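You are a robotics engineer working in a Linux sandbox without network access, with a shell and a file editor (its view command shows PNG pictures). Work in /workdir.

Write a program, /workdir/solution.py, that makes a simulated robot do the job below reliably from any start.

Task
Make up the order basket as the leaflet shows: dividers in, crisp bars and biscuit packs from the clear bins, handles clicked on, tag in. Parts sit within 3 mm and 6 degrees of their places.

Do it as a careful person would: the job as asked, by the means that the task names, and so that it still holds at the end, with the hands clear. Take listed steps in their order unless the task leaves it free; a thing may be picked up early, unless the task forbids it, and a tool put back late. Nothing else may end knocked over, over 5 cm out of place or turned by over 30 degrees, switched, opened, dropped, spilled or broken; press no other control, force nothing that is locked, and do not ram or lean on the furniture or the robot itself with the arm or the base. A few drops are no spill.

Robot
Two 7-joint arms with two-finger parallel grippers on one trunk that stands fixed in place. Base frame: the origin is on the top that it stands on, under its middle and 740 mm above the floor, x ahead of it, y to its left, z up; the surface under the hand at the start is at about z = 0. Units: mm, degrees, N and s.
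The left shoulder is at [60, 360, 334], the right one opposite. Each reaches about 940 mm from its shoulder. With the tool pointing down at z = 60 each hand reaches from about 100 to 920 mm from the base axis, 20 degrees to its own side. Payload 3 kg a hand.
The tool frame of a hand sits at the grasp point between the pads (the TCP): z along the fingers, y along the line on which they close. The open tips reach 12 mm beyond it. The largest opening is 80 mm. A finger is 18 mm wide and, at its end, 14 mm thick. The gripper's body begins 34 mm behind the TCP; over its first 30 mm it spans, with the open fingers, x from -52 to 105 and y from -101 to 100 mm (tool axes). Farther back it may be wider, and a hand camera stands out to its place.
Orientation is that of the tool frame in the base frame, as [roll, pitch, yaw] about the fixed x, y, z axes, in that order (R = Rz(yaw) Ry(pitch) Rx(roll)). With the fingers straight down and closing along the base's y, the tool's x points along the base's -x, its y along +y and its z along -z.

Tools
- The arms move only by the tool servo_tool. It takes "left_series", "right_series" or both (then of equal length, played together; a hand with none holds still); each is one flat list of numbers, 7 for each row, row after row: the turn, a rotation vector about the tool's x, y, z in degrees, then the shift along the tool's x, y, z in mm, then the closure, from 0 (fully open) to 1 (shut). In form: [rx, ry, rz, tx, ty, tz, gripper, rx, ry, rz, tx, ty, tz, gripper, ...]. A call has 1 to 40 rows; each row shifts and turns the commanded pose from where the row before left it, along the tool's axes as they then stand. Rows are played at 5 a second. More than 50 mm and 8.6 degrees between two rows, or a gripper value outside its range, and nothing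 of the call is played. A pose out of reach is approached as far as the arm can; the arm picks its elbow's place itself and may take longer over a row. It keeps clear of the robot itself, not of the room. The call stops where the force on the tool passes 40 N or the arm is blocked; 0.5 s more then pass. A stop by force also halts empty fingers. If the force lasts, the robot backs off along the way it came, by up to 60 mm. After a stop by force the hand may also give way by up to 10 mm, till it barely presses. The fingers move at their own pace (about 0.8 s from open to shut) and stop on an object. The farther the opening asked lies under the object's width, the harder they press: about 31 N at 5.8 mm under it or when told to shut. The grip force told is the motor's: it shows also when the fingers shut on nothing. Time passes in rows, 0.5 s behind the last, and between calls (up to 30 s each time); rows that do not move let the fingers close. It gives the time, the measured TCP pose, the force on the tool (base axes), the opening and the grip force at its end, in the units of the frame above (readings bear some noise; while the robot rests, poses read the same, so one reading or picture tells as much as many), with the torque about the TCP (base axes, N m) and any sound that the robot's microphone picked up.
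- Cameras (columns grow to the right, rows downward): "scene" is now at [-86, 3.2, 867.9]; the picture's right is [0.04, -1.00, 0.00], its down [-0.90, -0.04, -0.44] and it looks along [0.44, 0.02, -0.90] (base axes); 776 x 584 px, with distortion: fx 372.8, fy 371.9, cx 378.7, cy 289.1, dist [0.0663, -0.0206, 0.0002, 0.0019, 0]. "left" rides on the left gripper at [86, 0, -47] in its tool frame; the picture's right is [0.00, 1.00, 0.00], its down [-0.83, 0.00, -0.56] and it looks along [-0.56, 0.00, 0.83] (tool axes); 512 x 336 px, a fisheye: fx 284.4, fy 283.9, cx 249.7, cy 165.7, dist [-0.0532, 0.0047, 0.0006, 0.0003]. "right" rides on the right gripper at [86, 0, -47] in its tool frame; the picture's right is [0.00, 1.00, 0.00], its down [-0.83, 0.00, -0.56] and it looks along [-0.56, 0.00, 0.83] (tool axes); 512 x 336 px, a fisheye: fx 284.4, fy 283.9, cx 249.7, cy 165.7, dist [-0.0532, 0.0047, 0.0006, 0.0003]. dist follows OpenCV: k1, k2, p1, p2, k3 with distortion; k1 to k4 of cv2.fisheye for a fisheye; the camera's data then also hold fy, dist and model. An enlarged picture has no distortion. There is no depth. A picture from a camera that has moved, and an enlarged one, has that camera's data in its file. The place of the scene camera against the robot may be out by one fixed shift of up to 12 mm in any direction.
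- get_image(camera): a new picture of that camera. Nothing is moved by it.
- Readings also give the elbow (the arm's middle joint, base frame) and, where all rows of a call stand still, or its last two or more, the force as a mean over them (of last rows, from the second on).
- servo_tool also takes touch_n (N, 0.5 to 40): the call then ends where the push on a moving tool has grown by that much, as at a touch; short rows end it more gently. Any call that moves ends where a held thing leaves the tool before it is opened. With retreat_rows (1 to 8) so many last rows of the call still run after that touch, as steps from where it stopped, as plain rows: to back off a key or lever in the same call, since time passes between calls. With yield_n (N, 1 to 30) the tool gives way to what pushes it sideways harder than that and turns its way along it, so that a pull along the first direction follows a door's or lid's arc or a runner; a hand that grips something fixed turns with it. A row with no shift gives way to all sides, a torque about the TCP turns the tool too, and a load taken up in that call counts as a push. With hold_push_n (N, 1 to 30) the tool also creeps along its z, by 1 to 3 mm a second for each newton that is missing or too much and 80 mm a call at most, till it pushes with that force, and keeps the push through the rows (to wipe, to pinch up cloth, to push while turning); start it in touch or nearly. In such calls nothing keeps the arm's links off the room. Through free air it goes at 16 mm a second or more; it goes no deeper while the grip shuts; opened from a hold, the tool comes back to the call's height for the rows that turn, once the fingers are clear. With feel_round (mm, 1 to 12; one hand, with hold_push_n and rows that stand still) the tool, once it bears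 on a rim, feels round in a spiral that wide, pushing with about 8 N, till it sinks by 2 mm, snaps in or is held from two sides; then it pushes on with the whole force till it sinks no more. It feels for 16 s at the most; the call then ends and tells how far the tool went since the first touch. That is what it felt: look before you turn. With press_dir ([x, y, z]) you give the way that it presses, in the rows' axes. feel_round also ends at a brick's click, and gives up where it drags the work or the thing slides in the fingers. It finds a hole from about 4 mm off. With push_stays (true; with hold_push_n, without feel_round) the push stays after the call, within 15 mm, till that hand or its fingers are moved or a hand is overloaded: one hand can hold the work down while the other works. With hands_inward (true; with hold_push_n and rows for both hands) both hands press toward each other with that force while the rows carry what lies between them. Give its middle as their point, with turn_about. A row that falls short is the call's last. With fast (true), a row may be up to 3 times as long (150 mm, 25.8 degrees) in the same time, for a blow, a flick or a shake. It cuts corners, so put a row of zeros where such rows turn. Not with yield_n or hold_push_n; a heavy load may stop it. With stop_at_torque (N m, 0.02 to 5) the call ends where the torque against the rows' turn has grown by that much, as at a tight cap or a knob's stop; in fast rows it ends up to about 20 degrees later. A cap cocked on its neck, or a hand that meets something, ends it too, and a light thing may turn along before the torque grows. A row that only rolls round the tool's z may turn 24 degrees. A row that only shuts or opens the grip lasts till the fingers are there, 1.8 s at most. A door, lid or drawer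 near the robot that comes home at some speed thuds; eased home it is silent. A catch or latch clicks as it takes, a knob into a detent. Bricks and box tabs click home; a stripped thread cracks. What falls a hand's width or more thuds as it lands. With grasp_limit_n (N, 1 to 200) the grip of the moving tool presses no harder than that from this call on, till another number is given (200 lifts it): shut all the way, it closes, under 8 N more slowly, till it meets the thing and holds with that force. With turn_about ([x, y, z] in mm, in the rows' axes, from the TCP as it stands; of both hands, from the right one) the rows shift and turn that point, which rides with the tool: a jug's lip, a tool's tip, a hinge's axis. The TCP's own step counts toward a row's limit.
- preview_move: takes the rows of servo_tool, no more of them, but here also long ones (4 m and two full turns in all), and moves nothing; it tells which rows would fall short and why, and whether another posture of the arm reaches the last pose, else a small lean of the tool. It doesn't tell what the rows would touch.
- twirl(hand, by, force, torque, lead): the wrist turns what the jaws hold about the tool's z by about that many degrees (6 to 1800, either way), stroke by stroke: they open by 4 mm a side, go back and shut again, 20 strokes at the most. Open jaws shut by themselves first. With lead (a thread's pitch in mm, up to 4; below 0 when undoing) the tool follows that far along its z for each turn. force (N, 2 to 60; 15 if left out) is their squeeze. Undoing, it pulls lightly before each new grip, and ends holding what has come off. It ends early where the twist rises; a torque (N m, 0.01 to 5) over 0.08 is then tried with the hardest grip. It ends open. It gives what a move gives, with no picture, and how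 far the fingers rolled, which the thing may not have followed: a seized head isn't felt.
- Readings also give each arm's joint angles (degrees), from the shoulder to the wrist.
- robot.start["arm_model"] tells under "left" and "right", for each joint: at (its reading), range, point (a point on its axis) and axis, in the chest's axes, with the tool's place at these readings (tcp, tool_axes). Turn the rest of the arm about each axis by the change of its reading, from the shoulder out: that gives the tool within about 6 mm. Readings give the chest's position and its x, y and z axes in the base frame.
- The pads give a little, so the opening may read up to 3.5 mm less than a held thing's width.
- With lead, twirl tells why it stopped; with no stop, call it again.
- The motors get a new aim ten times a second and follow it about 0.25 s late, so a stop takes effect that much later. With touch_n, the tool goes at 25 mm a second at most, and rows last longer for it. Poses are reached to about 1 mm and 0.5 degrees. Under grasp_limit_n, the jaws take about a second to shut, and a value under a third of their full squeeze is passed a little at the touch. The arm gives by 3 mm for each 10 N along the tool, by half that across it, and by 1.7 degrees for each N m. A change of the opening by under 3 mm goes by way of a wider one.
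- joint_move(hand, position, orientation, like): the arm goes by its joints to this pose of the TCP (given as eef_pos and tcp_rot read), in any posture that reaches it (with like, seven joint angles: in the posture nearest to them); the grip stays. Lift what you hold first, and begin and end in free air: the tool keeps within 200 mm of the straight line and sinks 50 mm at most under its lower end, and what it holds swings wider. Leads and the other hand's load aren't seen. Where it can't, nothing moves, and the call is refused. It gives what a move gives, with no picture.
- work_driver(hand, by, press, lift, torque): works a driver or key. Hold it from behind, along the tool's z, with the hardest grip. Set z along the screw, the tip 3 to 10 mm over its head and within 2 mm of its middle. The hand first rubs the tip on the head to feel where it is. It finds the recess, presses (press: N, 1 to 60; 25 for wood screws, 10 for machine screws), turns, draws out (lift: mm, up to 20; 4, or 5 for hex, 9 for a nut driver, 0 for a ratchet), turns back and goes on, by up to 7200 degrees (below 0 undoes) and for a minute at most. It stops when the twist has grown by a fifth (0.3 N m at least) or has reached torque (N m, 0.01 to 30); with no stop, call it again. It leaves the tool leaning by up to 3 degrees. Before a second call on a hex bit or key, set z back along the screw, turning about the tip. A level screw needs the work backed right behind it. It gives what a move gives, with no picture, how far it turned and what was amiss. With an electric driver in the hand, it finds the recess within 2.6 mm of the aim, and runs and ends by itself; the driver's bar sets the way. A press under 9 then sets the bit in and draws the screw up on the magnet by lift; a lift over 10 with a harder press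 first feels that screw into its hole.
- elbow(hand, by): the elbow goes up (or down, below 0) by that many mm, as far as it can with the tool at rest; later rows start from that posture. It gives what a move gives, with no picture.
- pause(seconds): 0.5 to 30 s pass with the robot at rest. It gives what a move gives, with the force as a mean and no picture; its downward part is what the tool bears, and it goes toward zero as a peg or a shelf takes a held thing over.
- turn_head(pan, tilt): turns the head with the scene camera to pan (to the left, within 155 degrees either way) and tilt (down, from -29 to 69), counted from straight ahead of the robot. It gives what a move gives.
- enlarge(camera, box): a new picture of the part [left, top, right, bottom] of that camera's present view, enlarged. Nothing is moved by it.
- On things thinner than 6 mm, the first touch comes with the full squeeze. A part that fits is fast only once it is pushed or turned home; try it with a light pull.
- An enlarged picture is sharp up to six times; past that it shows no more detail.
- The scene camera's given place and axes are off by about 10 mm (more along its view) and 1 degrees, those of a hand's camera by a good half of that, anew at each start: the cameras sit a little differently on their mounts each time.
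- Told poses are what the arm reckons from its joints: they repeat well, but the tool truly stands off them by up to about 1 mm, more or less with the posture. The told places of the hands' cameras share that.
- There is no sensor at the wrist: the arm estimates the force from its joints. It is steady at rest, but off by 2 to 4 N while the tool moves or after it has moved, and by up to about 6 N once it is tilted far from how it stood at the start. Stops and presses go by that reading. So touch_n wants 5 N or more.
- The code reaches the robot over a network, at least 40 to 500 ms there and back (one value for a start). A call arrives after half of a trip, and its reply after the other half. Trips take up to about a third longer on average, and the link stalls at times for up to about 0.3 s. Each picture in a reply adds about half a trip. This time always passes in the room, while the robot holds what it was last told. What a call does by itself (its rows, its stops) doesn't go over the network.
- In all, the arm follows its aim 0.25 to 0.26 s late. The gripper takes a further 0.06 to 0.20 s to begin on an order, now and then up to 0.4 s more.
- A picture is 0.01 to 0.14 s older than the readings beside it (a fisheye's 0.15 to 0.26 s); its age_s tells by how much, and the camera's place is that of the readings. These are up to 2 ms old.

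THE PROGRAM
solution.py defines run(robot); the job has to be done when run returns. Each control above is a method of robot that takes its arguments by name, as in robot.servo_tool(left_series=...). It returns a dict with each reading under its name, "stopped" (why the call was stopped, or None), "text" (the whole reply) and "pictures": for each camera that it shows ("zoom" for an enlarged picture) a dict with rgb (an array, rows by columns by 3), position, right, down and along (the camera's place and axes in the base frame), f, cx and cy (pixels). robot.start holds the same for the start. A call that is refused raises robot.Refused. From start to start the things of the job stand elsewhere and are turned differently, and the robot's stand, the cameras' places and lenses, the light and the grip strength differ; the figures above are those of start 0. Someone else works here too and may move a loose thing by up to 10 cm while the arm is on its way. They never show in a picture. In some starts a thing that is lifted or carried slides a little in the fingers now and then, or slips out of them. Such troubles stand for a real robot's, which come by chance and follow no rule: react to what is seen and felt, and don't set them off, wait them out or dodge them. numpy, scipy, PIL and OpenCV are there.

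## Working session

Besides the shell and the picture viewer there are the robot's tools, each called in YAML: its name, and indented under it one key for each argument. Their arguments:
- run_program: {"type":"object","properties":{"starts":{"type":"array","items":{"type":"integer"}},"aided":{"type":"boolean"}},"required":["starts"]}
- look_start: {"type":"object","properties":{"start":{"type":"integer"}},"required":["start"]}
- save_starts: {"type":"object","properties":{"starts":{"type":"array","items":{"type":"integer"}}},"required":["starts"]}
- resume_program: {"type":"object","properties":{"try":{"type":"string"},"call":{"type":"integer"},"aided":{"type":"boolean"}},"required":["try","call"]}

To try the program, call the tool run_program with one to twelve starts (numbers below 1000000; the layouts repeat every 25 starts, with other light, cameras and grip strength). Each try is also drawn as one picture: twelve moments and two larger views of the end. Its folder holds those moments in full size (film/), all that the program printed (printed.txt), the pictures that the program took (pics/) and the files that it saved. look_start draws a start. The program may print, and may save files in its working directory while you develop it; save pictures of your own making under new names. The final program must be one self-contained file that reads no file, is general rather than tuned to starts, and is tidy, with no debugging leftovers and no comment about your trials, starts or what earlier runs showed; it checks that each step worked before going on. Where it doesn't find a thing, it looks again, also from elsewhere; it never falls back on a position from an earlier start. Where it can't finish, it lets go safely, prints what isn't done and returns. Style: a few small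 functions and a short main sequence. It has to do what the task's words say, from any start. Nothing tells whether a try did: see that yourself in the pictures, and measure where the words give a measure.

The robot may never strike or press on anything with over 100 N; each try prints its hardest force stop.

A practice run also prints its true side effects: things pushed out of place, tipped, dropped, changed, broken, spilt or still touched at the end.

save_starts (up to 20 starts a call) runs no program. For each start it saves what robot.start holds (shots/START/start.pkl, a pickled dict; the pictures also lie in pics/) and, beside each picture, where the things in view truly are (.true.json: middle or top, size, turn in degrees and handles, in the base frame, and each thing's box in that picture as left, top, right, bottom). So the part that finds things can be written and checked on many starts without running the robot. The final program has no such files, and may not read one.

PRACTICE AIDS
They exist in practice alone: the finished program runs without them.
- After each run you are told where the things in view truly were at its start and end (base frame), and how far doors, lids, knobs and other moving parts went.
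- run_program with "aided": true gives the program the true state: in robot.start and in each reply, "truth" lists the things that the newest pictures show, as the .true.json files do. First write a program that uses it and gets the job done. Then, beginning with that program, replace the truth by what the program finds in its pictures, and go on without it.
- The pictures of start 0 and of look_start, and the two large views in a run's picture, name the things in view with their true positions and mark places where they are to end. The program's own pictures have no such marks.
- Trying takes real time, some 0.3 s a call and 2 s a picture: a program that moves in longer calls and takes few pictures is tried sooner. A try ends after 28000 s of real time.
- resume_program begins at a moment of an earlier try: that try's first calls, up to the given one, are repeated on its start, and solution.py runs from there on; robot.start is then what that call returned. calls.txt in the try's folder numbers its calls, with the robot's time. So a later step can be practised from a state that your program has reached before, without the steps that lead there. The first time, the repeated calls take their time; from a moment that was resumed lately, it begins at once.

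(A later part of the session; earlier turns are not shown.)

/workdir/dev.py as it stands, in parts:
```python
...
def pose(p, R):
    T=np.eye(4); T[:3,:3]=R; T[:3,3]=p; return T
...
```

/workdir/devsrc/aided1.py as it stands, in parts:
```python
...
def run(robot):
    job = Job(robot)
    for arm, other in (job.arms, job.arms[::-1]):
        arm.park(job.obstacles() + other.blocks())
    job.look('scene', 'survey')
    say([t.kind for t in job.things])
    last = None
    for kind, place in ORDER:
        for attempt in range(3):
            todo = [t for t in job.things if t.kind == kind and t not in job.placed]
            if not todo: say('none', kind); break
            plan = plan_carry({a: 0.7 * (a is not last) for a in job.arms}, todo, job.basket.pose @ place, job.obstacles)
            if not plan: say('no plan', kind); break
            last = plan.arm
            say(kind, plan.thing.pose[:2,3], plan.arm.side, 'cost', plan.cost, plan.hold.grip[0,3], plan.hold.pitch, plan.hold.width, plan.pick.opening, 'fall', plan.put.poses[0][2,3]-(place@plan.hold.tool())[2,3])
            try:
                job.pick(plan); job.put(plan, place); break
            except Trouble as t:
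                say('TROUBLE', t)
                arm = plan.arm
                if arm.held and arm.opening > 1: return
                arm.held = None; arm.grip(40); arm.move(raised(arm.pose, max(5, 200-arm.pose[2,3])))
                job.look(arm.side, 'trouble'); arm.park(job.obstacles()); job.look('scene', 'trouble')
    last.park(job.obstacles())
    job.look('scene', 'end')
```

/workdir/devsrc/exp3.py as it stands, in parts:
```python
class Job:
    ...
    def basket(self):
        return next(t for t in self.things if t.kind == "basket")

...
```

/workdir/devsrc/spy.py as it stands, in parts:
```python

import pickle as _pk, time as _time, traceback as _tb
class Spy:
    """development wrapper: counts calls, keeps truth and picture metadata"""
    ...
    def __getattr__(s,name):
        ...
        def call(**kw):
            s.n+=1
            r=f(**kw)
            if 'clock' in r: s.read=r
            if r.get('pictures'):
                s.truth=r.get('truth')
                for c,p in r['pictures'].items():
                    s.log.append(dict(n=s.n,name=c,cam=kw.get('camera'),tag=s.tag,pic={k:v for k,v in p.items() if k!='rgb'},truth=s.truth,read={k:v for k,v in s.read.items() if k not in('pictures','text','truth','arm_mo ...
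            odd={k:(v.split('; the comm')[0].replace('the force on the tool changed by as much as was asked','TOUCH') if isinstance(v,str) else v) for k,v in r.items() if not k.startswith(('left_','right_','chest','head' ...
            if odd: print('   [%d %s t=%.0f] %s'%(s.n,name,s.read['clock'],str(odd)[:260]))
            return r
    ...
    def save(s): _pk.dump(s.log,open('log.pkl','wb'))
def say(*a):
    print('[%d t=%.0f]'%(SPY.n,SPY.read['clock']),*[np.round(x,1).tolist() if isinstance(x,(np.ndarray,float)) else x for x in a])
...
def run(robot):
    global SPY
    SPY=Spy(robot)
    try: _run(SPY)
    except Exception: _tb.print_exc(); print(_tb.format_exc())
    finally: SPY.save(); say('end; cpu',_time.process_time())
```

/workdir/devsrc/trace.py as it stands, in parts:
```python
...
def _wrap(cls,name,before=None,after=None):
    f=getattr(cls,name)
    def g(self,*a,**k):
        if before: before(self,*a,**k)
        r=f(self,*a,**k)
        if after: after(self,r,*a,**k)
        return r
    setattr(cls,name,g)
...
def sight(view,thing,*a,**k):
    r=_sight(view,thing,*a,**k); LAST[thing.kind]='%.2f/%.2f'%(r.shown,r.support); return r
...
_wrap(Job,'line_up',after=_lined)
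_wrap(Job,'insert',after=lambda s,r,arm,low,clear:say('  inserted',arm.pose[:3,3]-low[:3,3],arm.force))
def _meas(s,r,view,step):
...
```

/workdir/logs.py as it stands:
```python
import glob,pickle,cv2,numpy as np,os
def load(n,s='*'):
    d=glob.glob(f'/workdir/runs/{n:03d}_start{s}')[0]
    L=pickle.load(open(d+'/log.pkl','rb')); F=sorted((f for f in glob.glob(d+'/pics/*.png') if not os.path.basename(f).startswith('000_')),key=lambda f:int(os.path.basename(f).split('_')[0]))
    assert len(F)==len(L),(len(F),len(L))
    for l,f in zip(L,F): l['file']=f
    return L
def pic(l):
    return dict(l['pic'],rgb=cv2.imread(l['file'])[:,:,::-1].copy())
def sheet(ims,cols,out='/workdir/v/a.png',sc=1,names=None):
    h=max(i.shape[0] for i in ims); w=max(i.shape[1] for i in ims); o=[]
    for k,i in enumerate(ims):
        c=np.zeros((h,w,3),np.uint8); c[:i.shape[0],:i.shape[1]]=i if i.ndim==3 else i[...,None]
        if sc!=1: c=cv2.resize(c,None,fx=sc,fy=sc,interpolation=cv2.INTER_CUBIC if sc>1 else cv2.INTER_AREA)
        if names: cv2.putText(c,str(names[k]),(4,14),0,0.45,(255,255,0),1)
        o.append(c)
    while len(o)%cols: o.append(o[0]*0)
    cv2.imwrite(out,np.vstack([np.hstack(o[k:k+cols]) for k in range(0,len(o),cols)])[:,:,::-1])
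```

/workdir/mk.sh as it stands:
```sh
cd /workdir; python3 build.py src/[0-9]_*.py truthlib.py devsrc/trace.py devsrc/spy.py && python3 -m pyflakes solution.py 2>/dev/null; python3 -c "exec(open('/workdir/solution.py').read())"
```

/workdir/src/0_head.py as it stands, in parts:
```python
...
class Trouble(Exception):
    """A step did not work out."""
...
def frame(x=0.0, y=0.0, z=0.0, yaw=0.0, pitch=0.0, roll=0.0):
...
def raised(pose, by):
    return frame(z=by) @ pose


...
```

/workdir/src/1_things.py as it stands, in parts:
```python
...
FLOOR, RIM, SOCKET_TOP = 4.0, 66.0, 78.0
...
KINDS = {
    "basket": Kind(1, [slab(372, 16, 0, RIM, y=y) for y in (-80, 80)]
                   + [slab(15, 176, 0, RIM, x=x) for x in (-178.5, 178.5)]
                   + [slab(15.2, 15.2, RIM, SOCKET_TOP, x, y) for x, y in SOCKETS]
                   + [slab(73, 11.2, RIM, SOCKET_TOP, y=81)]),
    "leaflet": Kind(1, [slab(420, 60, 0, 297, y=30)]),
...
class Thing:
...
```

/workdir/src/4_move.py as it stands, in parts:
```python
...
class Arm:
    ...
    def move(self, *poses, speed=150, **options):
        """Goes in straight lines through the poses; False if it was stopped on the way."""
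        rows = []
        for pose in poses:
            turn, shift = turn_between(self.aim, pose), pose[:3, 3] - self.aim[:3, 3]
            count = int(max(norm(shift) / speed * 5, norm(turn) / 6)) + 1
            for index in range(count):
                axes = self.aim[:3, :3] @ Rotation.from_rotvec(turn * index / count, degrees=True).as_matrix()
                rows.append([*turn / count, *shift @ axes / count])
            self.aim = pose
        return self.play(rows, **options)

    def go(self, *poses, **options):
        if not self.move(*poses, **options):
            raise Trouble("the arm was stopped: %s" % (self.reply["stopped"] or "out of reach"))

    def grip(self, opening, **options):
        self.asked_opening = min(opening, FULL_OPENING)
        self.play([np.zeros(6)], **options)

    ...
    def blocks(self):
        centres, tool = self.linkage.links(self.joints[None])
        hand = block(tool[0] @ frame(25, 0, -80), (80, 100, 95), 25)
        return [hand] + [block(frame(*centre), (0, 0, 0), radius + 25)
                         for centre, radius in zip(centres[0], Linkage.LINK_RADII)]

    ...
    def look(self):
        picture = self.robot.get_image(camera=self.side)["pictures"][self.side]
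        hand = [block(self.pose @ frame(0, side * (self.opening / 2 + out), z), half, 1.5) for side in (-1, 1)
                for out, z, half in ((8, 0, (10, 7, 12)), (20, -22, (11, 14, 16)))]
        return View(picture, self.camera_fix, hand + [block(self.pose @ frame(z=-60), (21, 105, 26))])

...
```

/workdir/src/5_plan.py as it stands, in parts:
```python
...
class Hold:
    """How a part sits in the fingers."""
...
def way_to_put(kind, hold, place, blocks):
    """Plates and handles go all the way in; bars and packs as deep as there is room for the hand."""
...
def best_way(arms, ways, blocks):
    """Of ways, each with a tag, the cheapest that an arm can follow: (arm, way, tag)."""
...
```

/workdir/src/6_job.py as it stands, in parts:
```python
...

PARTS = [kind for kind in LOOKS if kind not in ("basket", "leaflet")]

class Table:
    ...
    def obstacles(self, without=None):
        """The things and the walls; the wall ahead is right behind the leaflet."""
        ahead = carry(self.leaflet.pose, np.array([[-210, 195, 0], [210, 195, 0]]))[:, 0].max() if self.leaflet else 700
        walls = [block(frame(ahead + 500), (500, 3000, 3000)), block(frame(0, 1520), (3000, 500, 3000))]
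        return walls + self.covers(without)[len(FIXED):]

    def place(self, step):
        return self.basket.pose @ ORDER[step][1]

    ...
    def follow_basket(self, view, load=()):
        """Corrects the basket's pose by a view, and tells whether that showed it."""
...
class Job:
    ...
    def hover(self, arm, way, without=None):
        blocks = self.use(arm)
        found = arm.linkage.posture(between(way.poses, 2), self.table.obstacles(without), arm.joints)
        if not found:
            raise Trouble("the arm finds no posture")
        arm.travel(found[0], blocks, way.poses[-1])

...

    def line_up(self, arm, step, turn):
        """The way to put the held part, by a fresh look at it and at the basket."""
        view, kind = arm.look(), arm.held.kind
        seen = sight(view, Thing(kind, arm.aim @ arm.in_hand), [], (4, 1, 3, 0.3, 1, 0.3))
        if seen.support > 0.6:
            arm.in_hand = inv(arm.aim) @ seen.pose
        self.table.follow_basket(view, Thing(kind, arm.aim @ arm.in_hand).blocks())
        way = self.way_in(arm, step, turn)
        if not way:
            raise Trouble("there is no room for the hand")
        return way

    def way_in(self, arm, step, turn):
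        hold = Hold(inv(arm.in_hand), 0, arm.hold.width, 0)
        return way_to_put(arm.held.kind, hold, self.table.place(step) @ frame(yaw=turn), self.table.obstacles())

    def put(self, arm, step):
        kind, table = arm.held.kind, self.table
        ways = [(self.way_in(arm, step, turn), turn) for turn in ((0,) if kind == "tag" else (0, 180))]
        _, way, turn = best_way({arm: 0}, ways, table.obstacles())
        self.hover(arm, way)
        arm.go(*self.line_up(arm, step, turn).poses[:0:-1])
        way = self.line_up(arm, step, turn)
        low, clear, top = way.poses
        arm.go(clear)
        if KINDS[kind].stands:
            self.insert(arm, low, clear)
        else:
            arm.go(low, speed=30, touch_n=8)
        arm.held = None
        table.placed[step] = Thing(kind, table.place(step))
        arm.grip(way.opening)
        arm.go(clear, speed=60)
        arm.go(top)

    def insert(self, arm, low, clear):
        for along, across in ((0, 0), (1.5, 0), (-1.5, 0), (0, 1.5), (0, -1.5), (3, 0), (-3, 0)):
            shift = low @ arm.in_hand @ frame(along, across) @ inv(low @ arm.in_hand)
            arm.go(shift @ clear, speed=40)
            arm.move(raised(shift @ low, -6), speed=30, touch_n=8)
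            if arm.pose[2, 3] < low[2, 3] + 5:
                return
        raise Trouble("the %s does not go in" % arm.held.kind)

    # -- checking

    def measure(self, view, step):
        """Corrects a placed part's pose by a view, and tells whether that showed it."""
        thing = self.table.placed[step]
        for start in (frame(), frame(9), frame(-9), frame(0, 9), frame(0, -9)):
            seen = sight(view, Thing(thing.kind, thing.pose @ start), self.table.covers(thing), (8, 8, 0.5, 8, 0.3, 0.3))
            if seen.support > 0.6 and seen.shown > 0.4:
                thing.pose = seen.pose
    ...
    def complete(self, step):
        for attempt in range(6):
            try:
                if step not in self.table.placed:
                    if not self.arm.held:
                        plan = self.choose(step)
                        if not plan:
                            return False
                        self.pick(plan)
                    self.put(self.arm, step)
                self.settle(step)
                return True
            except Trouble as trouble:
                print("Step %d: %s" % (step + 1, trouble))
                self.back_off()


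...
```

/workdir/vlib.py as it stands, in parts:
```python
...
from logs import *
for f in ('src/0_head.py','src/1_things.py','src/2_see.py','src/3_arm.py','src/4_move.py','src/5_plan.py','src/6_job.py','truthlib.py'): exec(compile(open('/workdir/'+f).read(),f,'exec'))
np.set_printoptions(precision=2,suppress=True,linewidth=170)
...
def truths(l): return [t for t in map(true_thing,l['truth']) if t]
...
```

```bash
cd /workdir && cat > t11.py <<'E'
from vlib import *
os.system('rm -f v/a.png')
ims=[];names=[]
for s,ns in ((7,(66,68)),(9,(64,66,90))):
    for l in load(15,s):
        if l['n'] in ns and l['name']!='scene':
            p=pic(l); ims.append(cv2.resize(p['rgb'][:,100:400],None,fx=2,fy=2,interpolation=cv2.INTER_CUBIC)); names.append('%d %d'%(s,l['n']))
sheet(ims,3,names=names)
E
python3 t11.py
```

```text
(no output)
```

View /workdir/v/a.png

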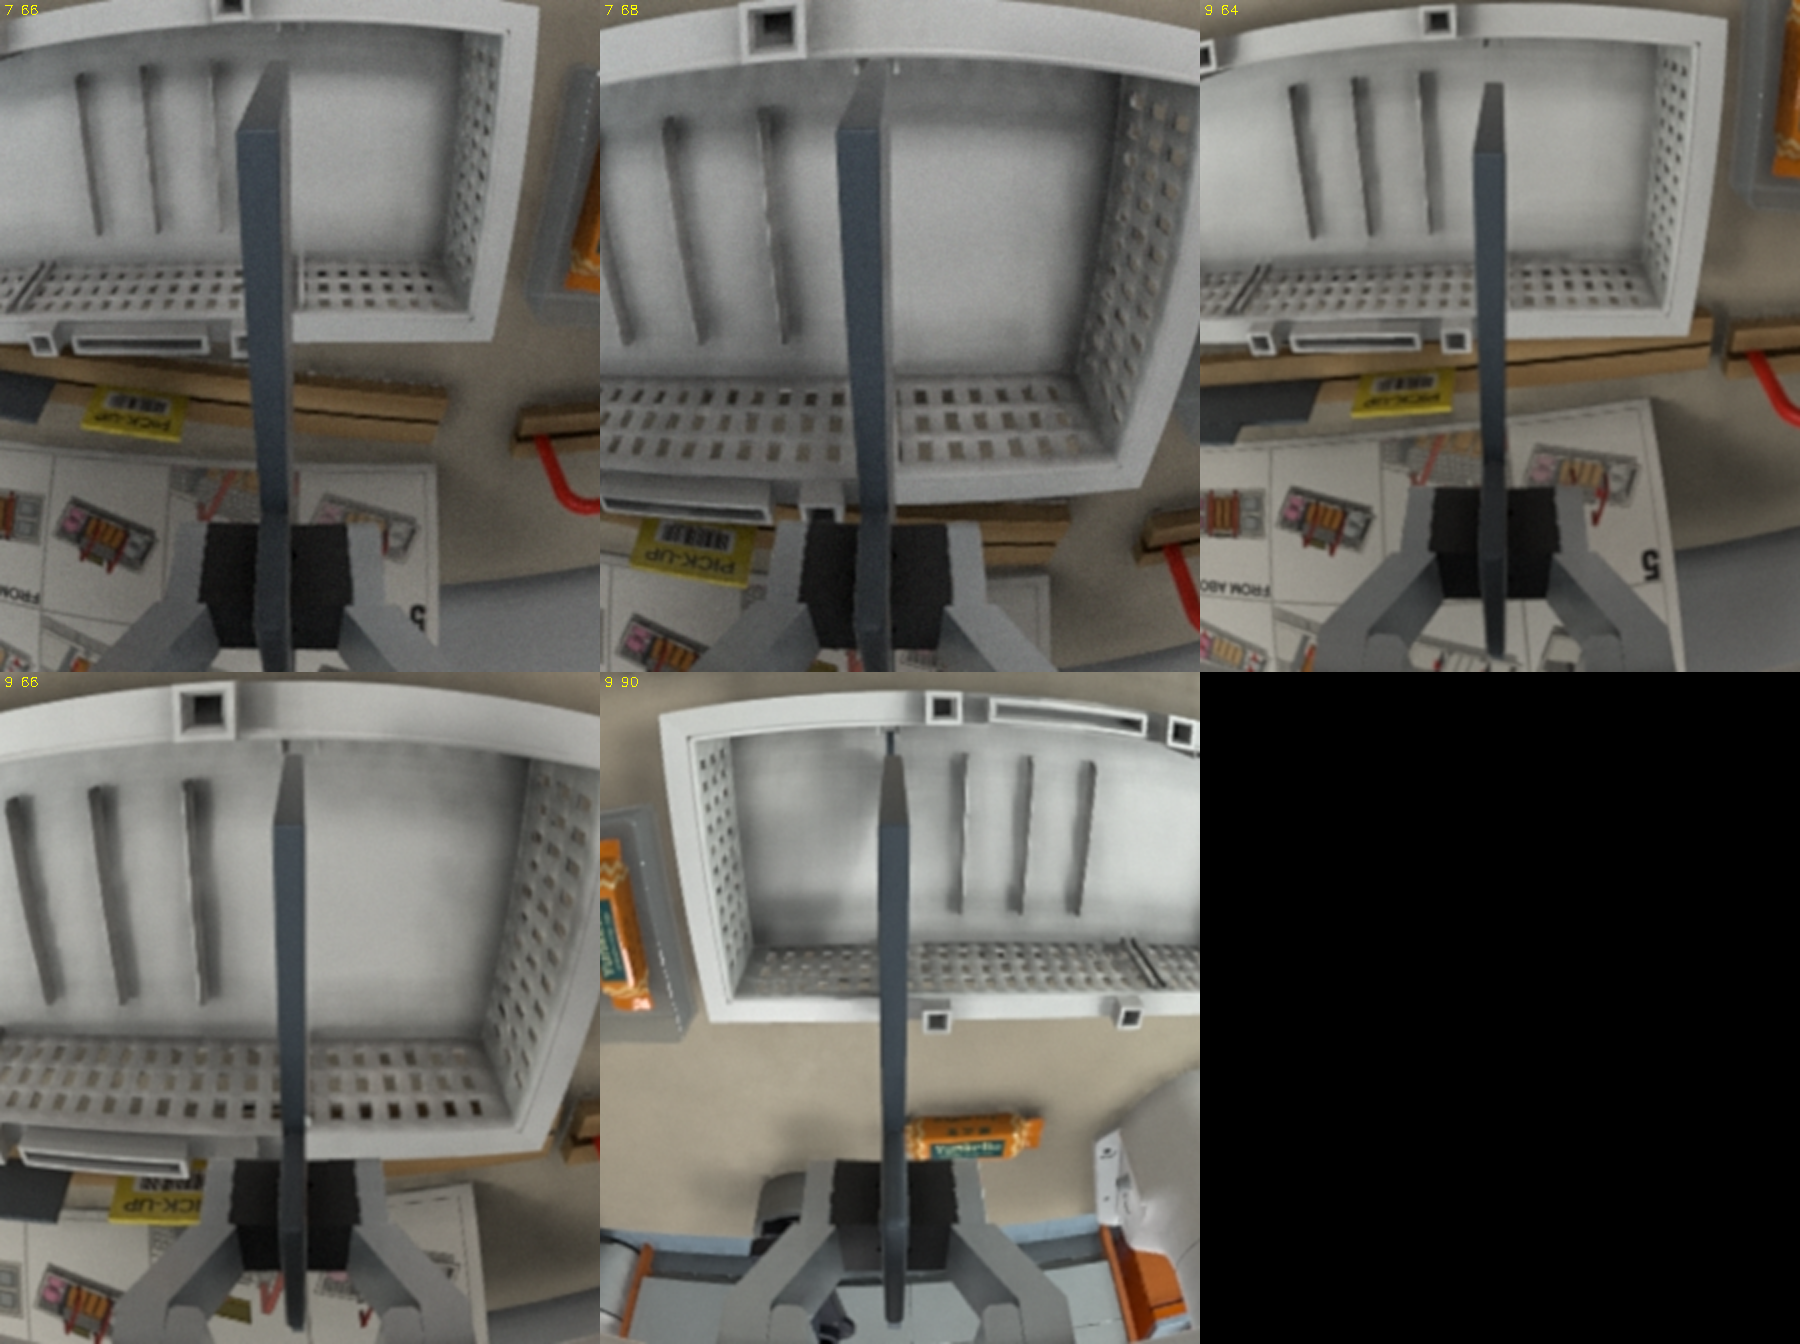

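```bash
cd /workdir && cat > t11.py <<'E'
from vlib import *
os.system('rm -f v/a.png')
ims=[];names=[]
for s,ns in ((7,(68,)),(9,(66,90))):
    for l in load(15,s):
        if l['n'] in ns and l['name']!='scene':
            p=pic(l); ims.append(cv2.resize(p['rgb'][5:55,205:275],None,fx=8,fy=8,interpolation=cv2.INTER_CUBIC)); names.append('%d %d'%(s,l['n']))
for r in (11,12):
  for d in glob.glob('runs/%03d_start*'%r):
    for l in load(r,d.split('start')[1]):
        if l['name']=='scene' or not l['truth']: continue
        for t in truths(l):
            if t.kind in('tag','handle') and t.pose[2,3]>70 and l['read'][l['name']+'_opening']<12:
                print(d,l['n'],l['name'],t.kind,l['tag'],t.pose[:3,3])
                ims.append(cv2.resize(pic(l)['rgb'][:,20:490],(560,400),interpolation=cv2.INTER_CUBIC)); names.append('%s %d'%(d,l['n']))
sheet(ims[:9],3,names=names)
E
python3 t11.py; ls runs
```

```text
runs/011_start7 273 right handle put handle [322.  20. 169.]
runs/011_start7 275 right handle putlow handle [322.  20.  92.]
runs/011_start7 297 left handle put handle [323. -91. 169.]
runs/011_start7 299 left handle putlow handle [323. -91.  92.]
runs/011_start7 318 left tag put tag [403. -34. 170.]
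runs/011_start7 320 left tag putlow tag [403. -35.  93.]
runs/012_start7 443 left handle put handle [324. -93. 170.]
runs/012_start7 445 left handle putlow handle [325. -93.  93.]
002_start1
004_start0
005_start0
006_start0
007_start0
008_start0
009_start0
010_start0
011_start7
012_start7
013_start13
013_start16
013_start20
013_start9
014_start16
015_start7
015_start9
```

View /workdir/v/a.png

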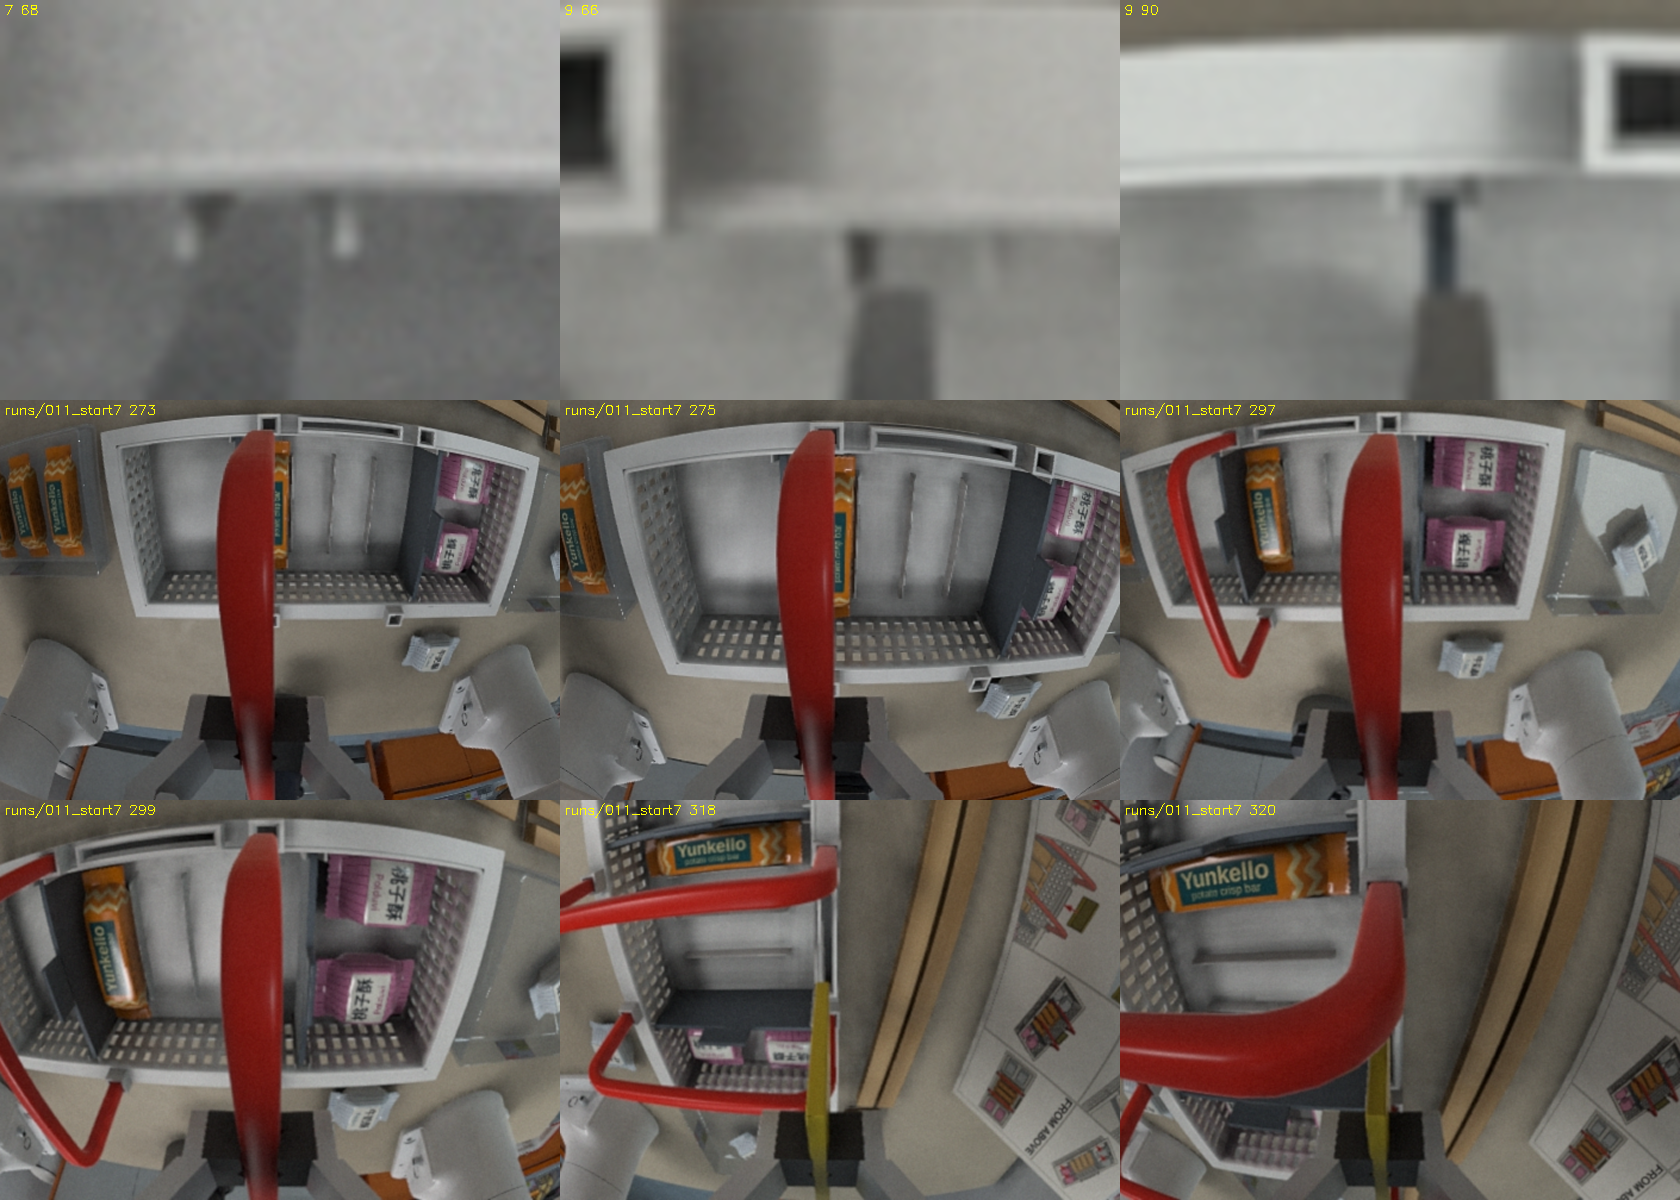

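```bash
cd /workdir && grep -n -i -B4 -A8 "snap" runs/011_start7/printed.txt runs/012_start7/printed.txt | cut -c1-220 | head -80; sed -n 67,100p devsrc/exp2.py; ls runs/015_start7; sed -n 60,75p runs/015_start9/calls.txt | cut -c1-200
```

```text
runs/011_start7/printed.txt-284-[273 t=480]   in hand truth [322.0, 20.0, 215.0] -89.0 0 model [320.7, 20.3, 215.0] 0.8
runs/011_start7/printed.txt-285-   [274 servo_tool t=481] {"right joints allow a turn about the tool's z of": [240.0, -80.0], 'stops so far': '9, the hardest at 109 N'}
runs/011_start7/printed.txt-286-[275 t=481]   in hand truth [322.0, 20.0, 137.0] -89.0 0 model [320.9, 20.4, 137.1] 1.2
runs/011_start7/printed.txt-287-[275 t=481]   clear err [-0.2, 0.4, -0.9] [0.1, 0.1, -0.2] [55.8, 1.3, -1.8, 142.6, 0.0, 35.9, -127.2] [0.8, 0.5, 2.7]
runs/011_start7/printed.txt:288:   [276 servo_tool t=484] {'stopped': "stopped in row 6 (right hand): the force on the tool changed by as much as was asked; the commanded pose now lies on the row's line, as far along as 
runs/011_start7/printed.txt-289-[276 t=484]   touch [-0.5, -0.3, 0.2] [-1.3, -1.5, 2.0] 9.3
runs/011_start7/printed.txt-290-   [277 servo_tool t=485] {"right joints allow a turn about the tool's z of": [240.0, -80.0], 'stops so far': '9, the hardest at 109 N'}
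runs/011_start7/printed.txt-291-[277 t=485]   pull [0.1, 0.1, 5.5] [0.8, -0.3, -3.5] 9.3
runs/011_start7/printed.txt-292-   [278 servo_tool t=487] {"right joints allow a turn about the tool's z of": [250.0, -80.0], 'stops so far': '9, the hardest at 109 N'}
runs/011_start7/printed.txt-293-   [279 servo_tool t=488] {"right joints allow a turn about the tool's z of": [250.0, -80.0], 'stops so far': '9, the hardest at 109 N'}
runs/011_start7/printed.txt-294-   [280 servo_tool t=489] {"right joints allow a turn about the tool's z of": [240.0, -80.0], 'stops so far': '9, the hardest at 109 N'}
runs/011_start7/printed.txt-295-   [281 servo_tool t=490] {"right joints allow a turn about the tool's z of": [250.0, -80.0], 'stops so far': '9, the hardest at 109 N'}
runs/011_start7/printed.txt-296-[282 t=490]   RESULT handle [-0.0, 0.0, 0.0] 0.0 0
--
runs/011_start7/printed.txt-315-[297 t=519]   in hand truth [323.0, -91.0, 214.0] -89.0 0 model [323.9, -91.5, 214.7] 1.0
runs/011_start7/printed.txt-316-   [298 servo_tool t=520] {"left joints allow a turn about the tool's z of": [130.0, -240.0], 'stops so far': '9, the hardest at 109 N'}
runs/011_start7/printed.txt-317-[299 t=520]   in hand truth [323.0, -91.0, 137.0] -89.0 0 model [323.6, -91.4, 137.5] 1.1
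runs/011_start7/printed.txt-318-[299 t=520]   clear err [-0.3, 0.7, -0.5] [-0.1, -0.1, -0.1] [30.3, 11.2, 27.8, 130.6, -7.9, 39.7, -115.1] [-0.1, 0.7, 0.2]
runs/011_start7/printed.txt:319:   [300 servo_tool t=523] {'stopped': "stopped in row 6 (left hand): the force on the tool changed by as much as was asked; the commanded pose now lies on the row's line, as far along as t
runs/011_start7/printed.txt-320-[300 t=523]   touch [-0.1, 0.1, 0.5] [-1.0, -0.2, 0.7] 9.3
runs/011_start7/printed.txt-321-   [301 servo_tool t=524] {'stopped': "stopped in row 5 (left hand): the force on the tool changed by as much as was asked; the commanded pose now lies on the row's line, as far along as t
runs/011_start7/printed.txt-322-[301 t=524]   push 15 [0.3, 0.1, 0.5] [0.6, 0.4, 3.2] 9.3
runs/011_start7/printed.txt-323-   [302 servo_tool t=527] {'stopped': "stopped in row 6 (left hand): the force on the tool changed by as much as was asked; the commanded pose now lies on the row's line, as far along as t
runs/011_start7/printed.txt-324-[302 t=527]   push 25 [0.3, 0.3, 0.4] [0.6, 0.6, 3.1] 9.3
runs/011_start7/printed.txt-325-   [303 servo_tool t=528] {"left joints allow a turn about the tool's z of": [130.0, -240.0], 'stops so far': '9, the hardest at 109 N'}
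runs/011_start7/printed.txt-326-[303 t=528]   pull [-0.1, 0.9, 4.7] [0.1, 0.9, -4.7] 9.3
runs/011_start7/printed.txt-327-   [304 servo_tool t=530] {"left joints allow a turn about the tool's z of": [130.0, -240.0], 'stops so far': '9, the hardest at 109 N'}
--
runs/012_start7/printed.txt-63-[442 t=620]   hover left [31.6, 2.9, 26.9, 127.2, -1.9, 50.3, -119.4] asked [40.1, 2.8, 18.2, 127.0, -1.2, 50.3, -120.0]
runs/012_start7/printed.txt-64-[443 t=620]   in hand truth [324.0, -93.0, 215.0] -89.0 0 model [324.1, -93.1, 214.9] 1.0
runs/012_start7/printed.txt-65-[445 t=622]   in hand truth [325.0, -93.0, 138.0] -89.0 0 model [325.3, -93.3, 138.0] 1.1
runs/012_start7/printed.txt-66-[445 t=622]   clear err [0.2, -0.4, 0.0] [0.1, 0.1, -0.1] [32.3, 11.4, 25.9, 130.1, -7.9, 39.9, -115.1] [1.0, 0.9, 1.1]
runs/012_start7/printed.txt:67:   [446 servo_tool t=624] {'stopped': 'stopped in row 6 (left hand): TOUCH', 'heard': 'snap', 'stopped in row 6 (left hand)': 'TOUCH'}
runs/012_start7/printed.txt-68-[446 t=624]   touch [-0.1, 0.2, 0.0] [0.7, 1.1, 3.2] 9.3
runs/012_start7/printed.txt-69-[447 t=625]   pull [0.0, 0.4, 4.9] [1.2, -0.6, -2.7] 9.3
runs/012_start7/printed.txt-70-[448 t=625]   moved bar [315.0, 18.0, 4.0] [314.0, 16.0, 7.0] 1
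runs/012_start7/printed.txt-71-[448 t=625]   moved peach [323.0, -164.0, 4.0] [324.0, -165.0, 9.0] 1
runs/012_start7/printed.txt-72-[448 t=625]   in hand truth [324.0, -93.0, 116.0] -89.0 1 model [325.2, -92.8, 115.8] 1.1
runs/012_start7/printed.txt-73-[448 t=625] [([324.0, -38.0, 43.0], 1), ([502.0, 75.0, 46.0], 0), ([468.0, -193.0, 46.0], 0), ([324.0, -93.0, 116.0], 1), ([446.0, -389.0, 53.0], 0)]
runs/012_start7/printed.txt-74-[453 t=631]   moved bar [314.0, 16.0, 7.0] [314.0, 17.0, 4.0] 0
runs/012_start7/printed.txt-75-[453 t=631]   moved peach [324.0, -165.0, 9.0] [323.0, -164.0, 4.0] 0
    def put(self, plan, place):
        arm, thing = plan.arm, plan.thing
        before = self.basket.pose.copy()
        self.hover(arm, plan.put, thing)
        self.look(arm.side, 'put '+thing.kind)
        low, clear, top = [self.basket.pose @ inv(before) @ p for p in plan.put.poses]
        arm.go(clear)
        self.look(arm.side, 'putlow '+thing.kind)
        say('  clear err', arm.pose[:3,3]-clear[:3,3], turn_between(clear, arm.pose), arm.joints, arm.force)
        if KINDS[thing.kind].stands:
            arm.move(raised(low, -3), speed=30, touch_n=8)
            say('  touch', arm.pose[:3,3]-low[:3,3], arm.force, arm.opening)
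            if thing.kind == 'handle':
                for f in (15, 25, 35):
                    if arm.pose[2,3]-low[2,3] < 0.5: break
                    arm.move(raised(low, -10), speed=10, touch_n=f)
                    say('  push', f, arm.pose[:3,3]-low[:3,3], arm.force, arm.opening)
                z=arm.pose.copy()
                arm.move(raised(z, 6), speed=10, touch_n=7)
                say('  pull', arm.pose[:3,3]-low[:3,3], arm.force, arm.opening); self.look('scene','pull'); say([(t['centre'],t['tilt']) for t in self.robot.truth if 'basket' in t['name'] or 'clip' in t['name']])
                arm.move(z, speed=10)
        else:
            arm.go(low, speed=30, touch_n=8)
            say('  low err', arm.pose[:3,3]-low[:3,3], turn_between(low, arm.pose), arm.joints)
        thing.pose = self.basket.pose @ place
        arm.held = None
        arm.grip(plan.put.opening)
        arm.go(clear, speed=60); arm.go(top)
        self.look(arm.side, 'check '+thing.kind)
        err = inv(self.basket.pose @ place) @ thing.pose
        say('  RESULT', thing.kind, err[:3,3], (heading(err)+90)%180-90, getattr(thing,'tilt',None))
        self.placed.append(thing)

LIMIT = 10
calls.txt
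film
film.png
log.pkl
pics
printed.txt
solution.py
60 136.6 s servo_tool
61 137.9 s servo_tool
62 139.8 s servo_tool
63 143.1 s joint_move
64 143.3 s get_image
65 145.1 s servo_tool
66 145.3 s get_image
67 146.3 s servo_tool
68 147.2 s servo_tool
69 149.9 s servo_tool
70 151.7 s servo_tool
71 155.4 s servo_tool
72 157.9 s servo_tool
73 159.4 s servo_tool
74 161.2 s servo_tool
75 164.2 s joint_move
```

```bash
cd /workdir && python3 - <<'E'
import re
p='src/6_job.py'; s=open(p).read()
a=s.index("    def line_up(self, arm, step, turn):"); b=s.index("    # -- checking")
s=s[:a]+'''    def line_up(self, arm, step, turn):
        """The way to put the held part, by a fresh look at it and at the basket."""
        view, kind = arm.look(), arm.held.kind
        seen = sight(view, Thing(kind, arm.aim @ arm.in_hand), [], (4, 1, 1, 0.3, 1, 0.3))
        if seen.support > 0.6 and not KINDS[kind].stands:
            arm.in_hand = inv(arm.aim) @ seen.pose
        self.table.follow_basket(view, Thing(kind, arm.aim @ arm.in_hand).blocks())
        way = self.way_in(arm, step, turn)
        if not way:
            raise Trouble("there is no room for the hand")
        return way

    def way_in(self, arm, step, turn):
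        hold = Hold(inv(arm.in_hand), 0, arm.hold.width, 0)
        return way_to_put(arm.held.kind, hold, self.table.place(step) @ frame(yaw=turn), self.table.obstacles())

    def put(self, arm, step):
        kind, table = arm.held.kind, self.table
        ways = [(self.way_in(arm, step, turn), turn) for turn in ((0,) if kind == "tag" else (0, 180))]
        _, way, turn = best_way({arm: 0}, ways, table.obstacles())
        self.hover(arm, way)
        arm.go(*self.line_up(arm, step, turn).poses[:0:-1])
        for along, across in SEARCH:
            way = self.line_up(arm, step, turn)
            low, clear, top = way.poses
            if self.lower(arm, low, along, across):
                break
            arm.go(raised(arm.pose, clear[2, 3] - arm.pose[2, 3]), clear, speed=40)
        else:
            raise Trouble("the %s does not go in" % kind)
        arm.held = None
        table.placed[step] = Thing(kind, table.place(step))
        arm.grip(way.opening)
        arm.go(raised(arm.aim, clear[2, 3] - low[2, 3]), speed=60)
        arm.go(top)

    def lower(self, arm, low, along, across):
        """Lowers the held part to its place, a little aside of it; False if it stops on the way."""
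        kind = arm.held.kind
        end = np.sign(arm.in_hand[0, 0]) * KINDS[kind].solids[0][1][0]

        def tool(out, height, tilt=0.0):
            """The tool's pose for the part's lower corner on the camera's side."""
            corner = frame(end + np.sign(end) * out, across, height, pitch=np.sign(end) * tilt)
            return low @ arm.in_hand @ corner @ frame(-end) @ inv(arm.in_hand)

        if not KINDS[kind].stands:
            arm.go(raised(low, 12), speed=50, touch_n=8)
            arm.go(low, speed=20, touch_n=8)
            return True
        if kind == "divider":
            depth = RIM - FLOOR
            arm.go(tool(-6, depth + 3, 6), speed=50)
            return (arm.move(tool(2.5, depth - 5.5, 6), tool(2.5, depth - 8), speed=12, touch_n=7)
                    and not arm.move(tool(2, 6), speed=25, touch_n=8) * 0 and
                    (arm.move(tool(2, -5), speed=12, touch_n=8) or True) and arm.pose[2, 3] < low[2, 3] + 15)
        depth = SOCKET_TOP - RIM
        arm.go(tool(along, depth + 4), speed=40)
        arm.move(tool(along, -4), speed=8, touch_n=7)
        if kind == "handle" and arm.pose[2, 3] < low[2, 3] + depth - 4:
            arm.move(raised(arm.aim, -12), speed=10, touch_n=16)
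        return arm.pose[2, 3] < low[2, 3] + depth / 2

'''+s[b:]
s=s.replace('''PARTS = [kind''','''SEARCH = ((0, 0), (0, 0), (2.2, 0), (-2.2, 0), (0, 2), (0, -2), (4.2, 0), (-4.2, 0))
PARTS = [kind''')
s=s.replace("for attempt in range(6):","for attempt in range(3):")
open(p,'w').write(s)
p='src/4_move.py'; s=open(p).read()
s=s.replace("count = int(max(norm(shift) / speed * 5, norm(turn) / 6)) + 1","count = int(max(norm(shift), 5 * norm(turn)) / speed * 5) + 1")
open(p,'w').write(s)
p='devsrc/trace.py'; s=open(p).read()
s=s.replace("_wrap(Job,'insert',after=lambda s,r,arm,low,clear:say('  inserted',arm.pose[:3,3]-low[:3,3],arm.force))","_wrap(Job,'lower',after=lambda s,r,arm,low,a,b:KINDS[arm.held.kind].stands and say('  lowered',r,(a,b),arm.pose[:3,3]-low[:3,3],arm.force))")
open(p,'w').write(s)
p='devsrc/spy.py'; s=open(p).read()
s=s.replace("and k not in('text','pictures','truth','clock') and v}","and k not in('text','pictures','truth','clock') and not k.startswith('stopped in') and v}")
s=s.replace("""    finally: SPY.save(); say('end; cpu',_time.process_time())""","""    finally:
        SPY.save(); say('end; cpu',_time.process_time()); _sys.stdout=_out
        open('trace.txt','w').write(_buf.getvalue()); print('\\n'.join(l[:150] for l in _buf.getvalue().splitlines() if l.startswith(('Step','Stopped','Not done','The basket','Trace','  File')) or 'Error' in l)[-700:])""")
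s=s.replace("    SPY=Spy(robot)\n","    SPY=Spy(robot); _out=_sys.stdout; _sys.stdout=_buf=_io.StringIO()\n").replace("import pickle as _pk,","import sys as _sys, io as _io, pickle as _pk,")
open(p,'w').write(s)
E
sh mk.sh; cat devsrc/spy.py | tail -12
```

```text
    def save(s): _pk.dump(s.log,open('log.pkl','wb'))
def say(*a):
    print('[%d t=%.0f]'%(SPY.n,SPY.read['clock']),*[np.round(x,1).tolist() if isinstance(x,(np.ndarray,float)) else x for x in a])
_run=run
def run(robot):
    global SPY
    SPY=Spy(robot); _out=_sys.stdout; _sys.stdout=_buf=_io.StringIO()
    try: _run(SPY)
    except Exception: _tb.print_exc(); print(_tb.format_exc())
    finally:
        SPY.save(); say('end; cpu',_time.process_time()); _sys.stdout=_out
        open('trace.txt','w').write(_buf.getvalue()); print('\n'.join(l[:150] for l in _buf.getvalue().splitlines() if l.startswith(('Step','Stopped','Not done','The basket','Trace','  File')) or 'Error' in l)[-700:])
```

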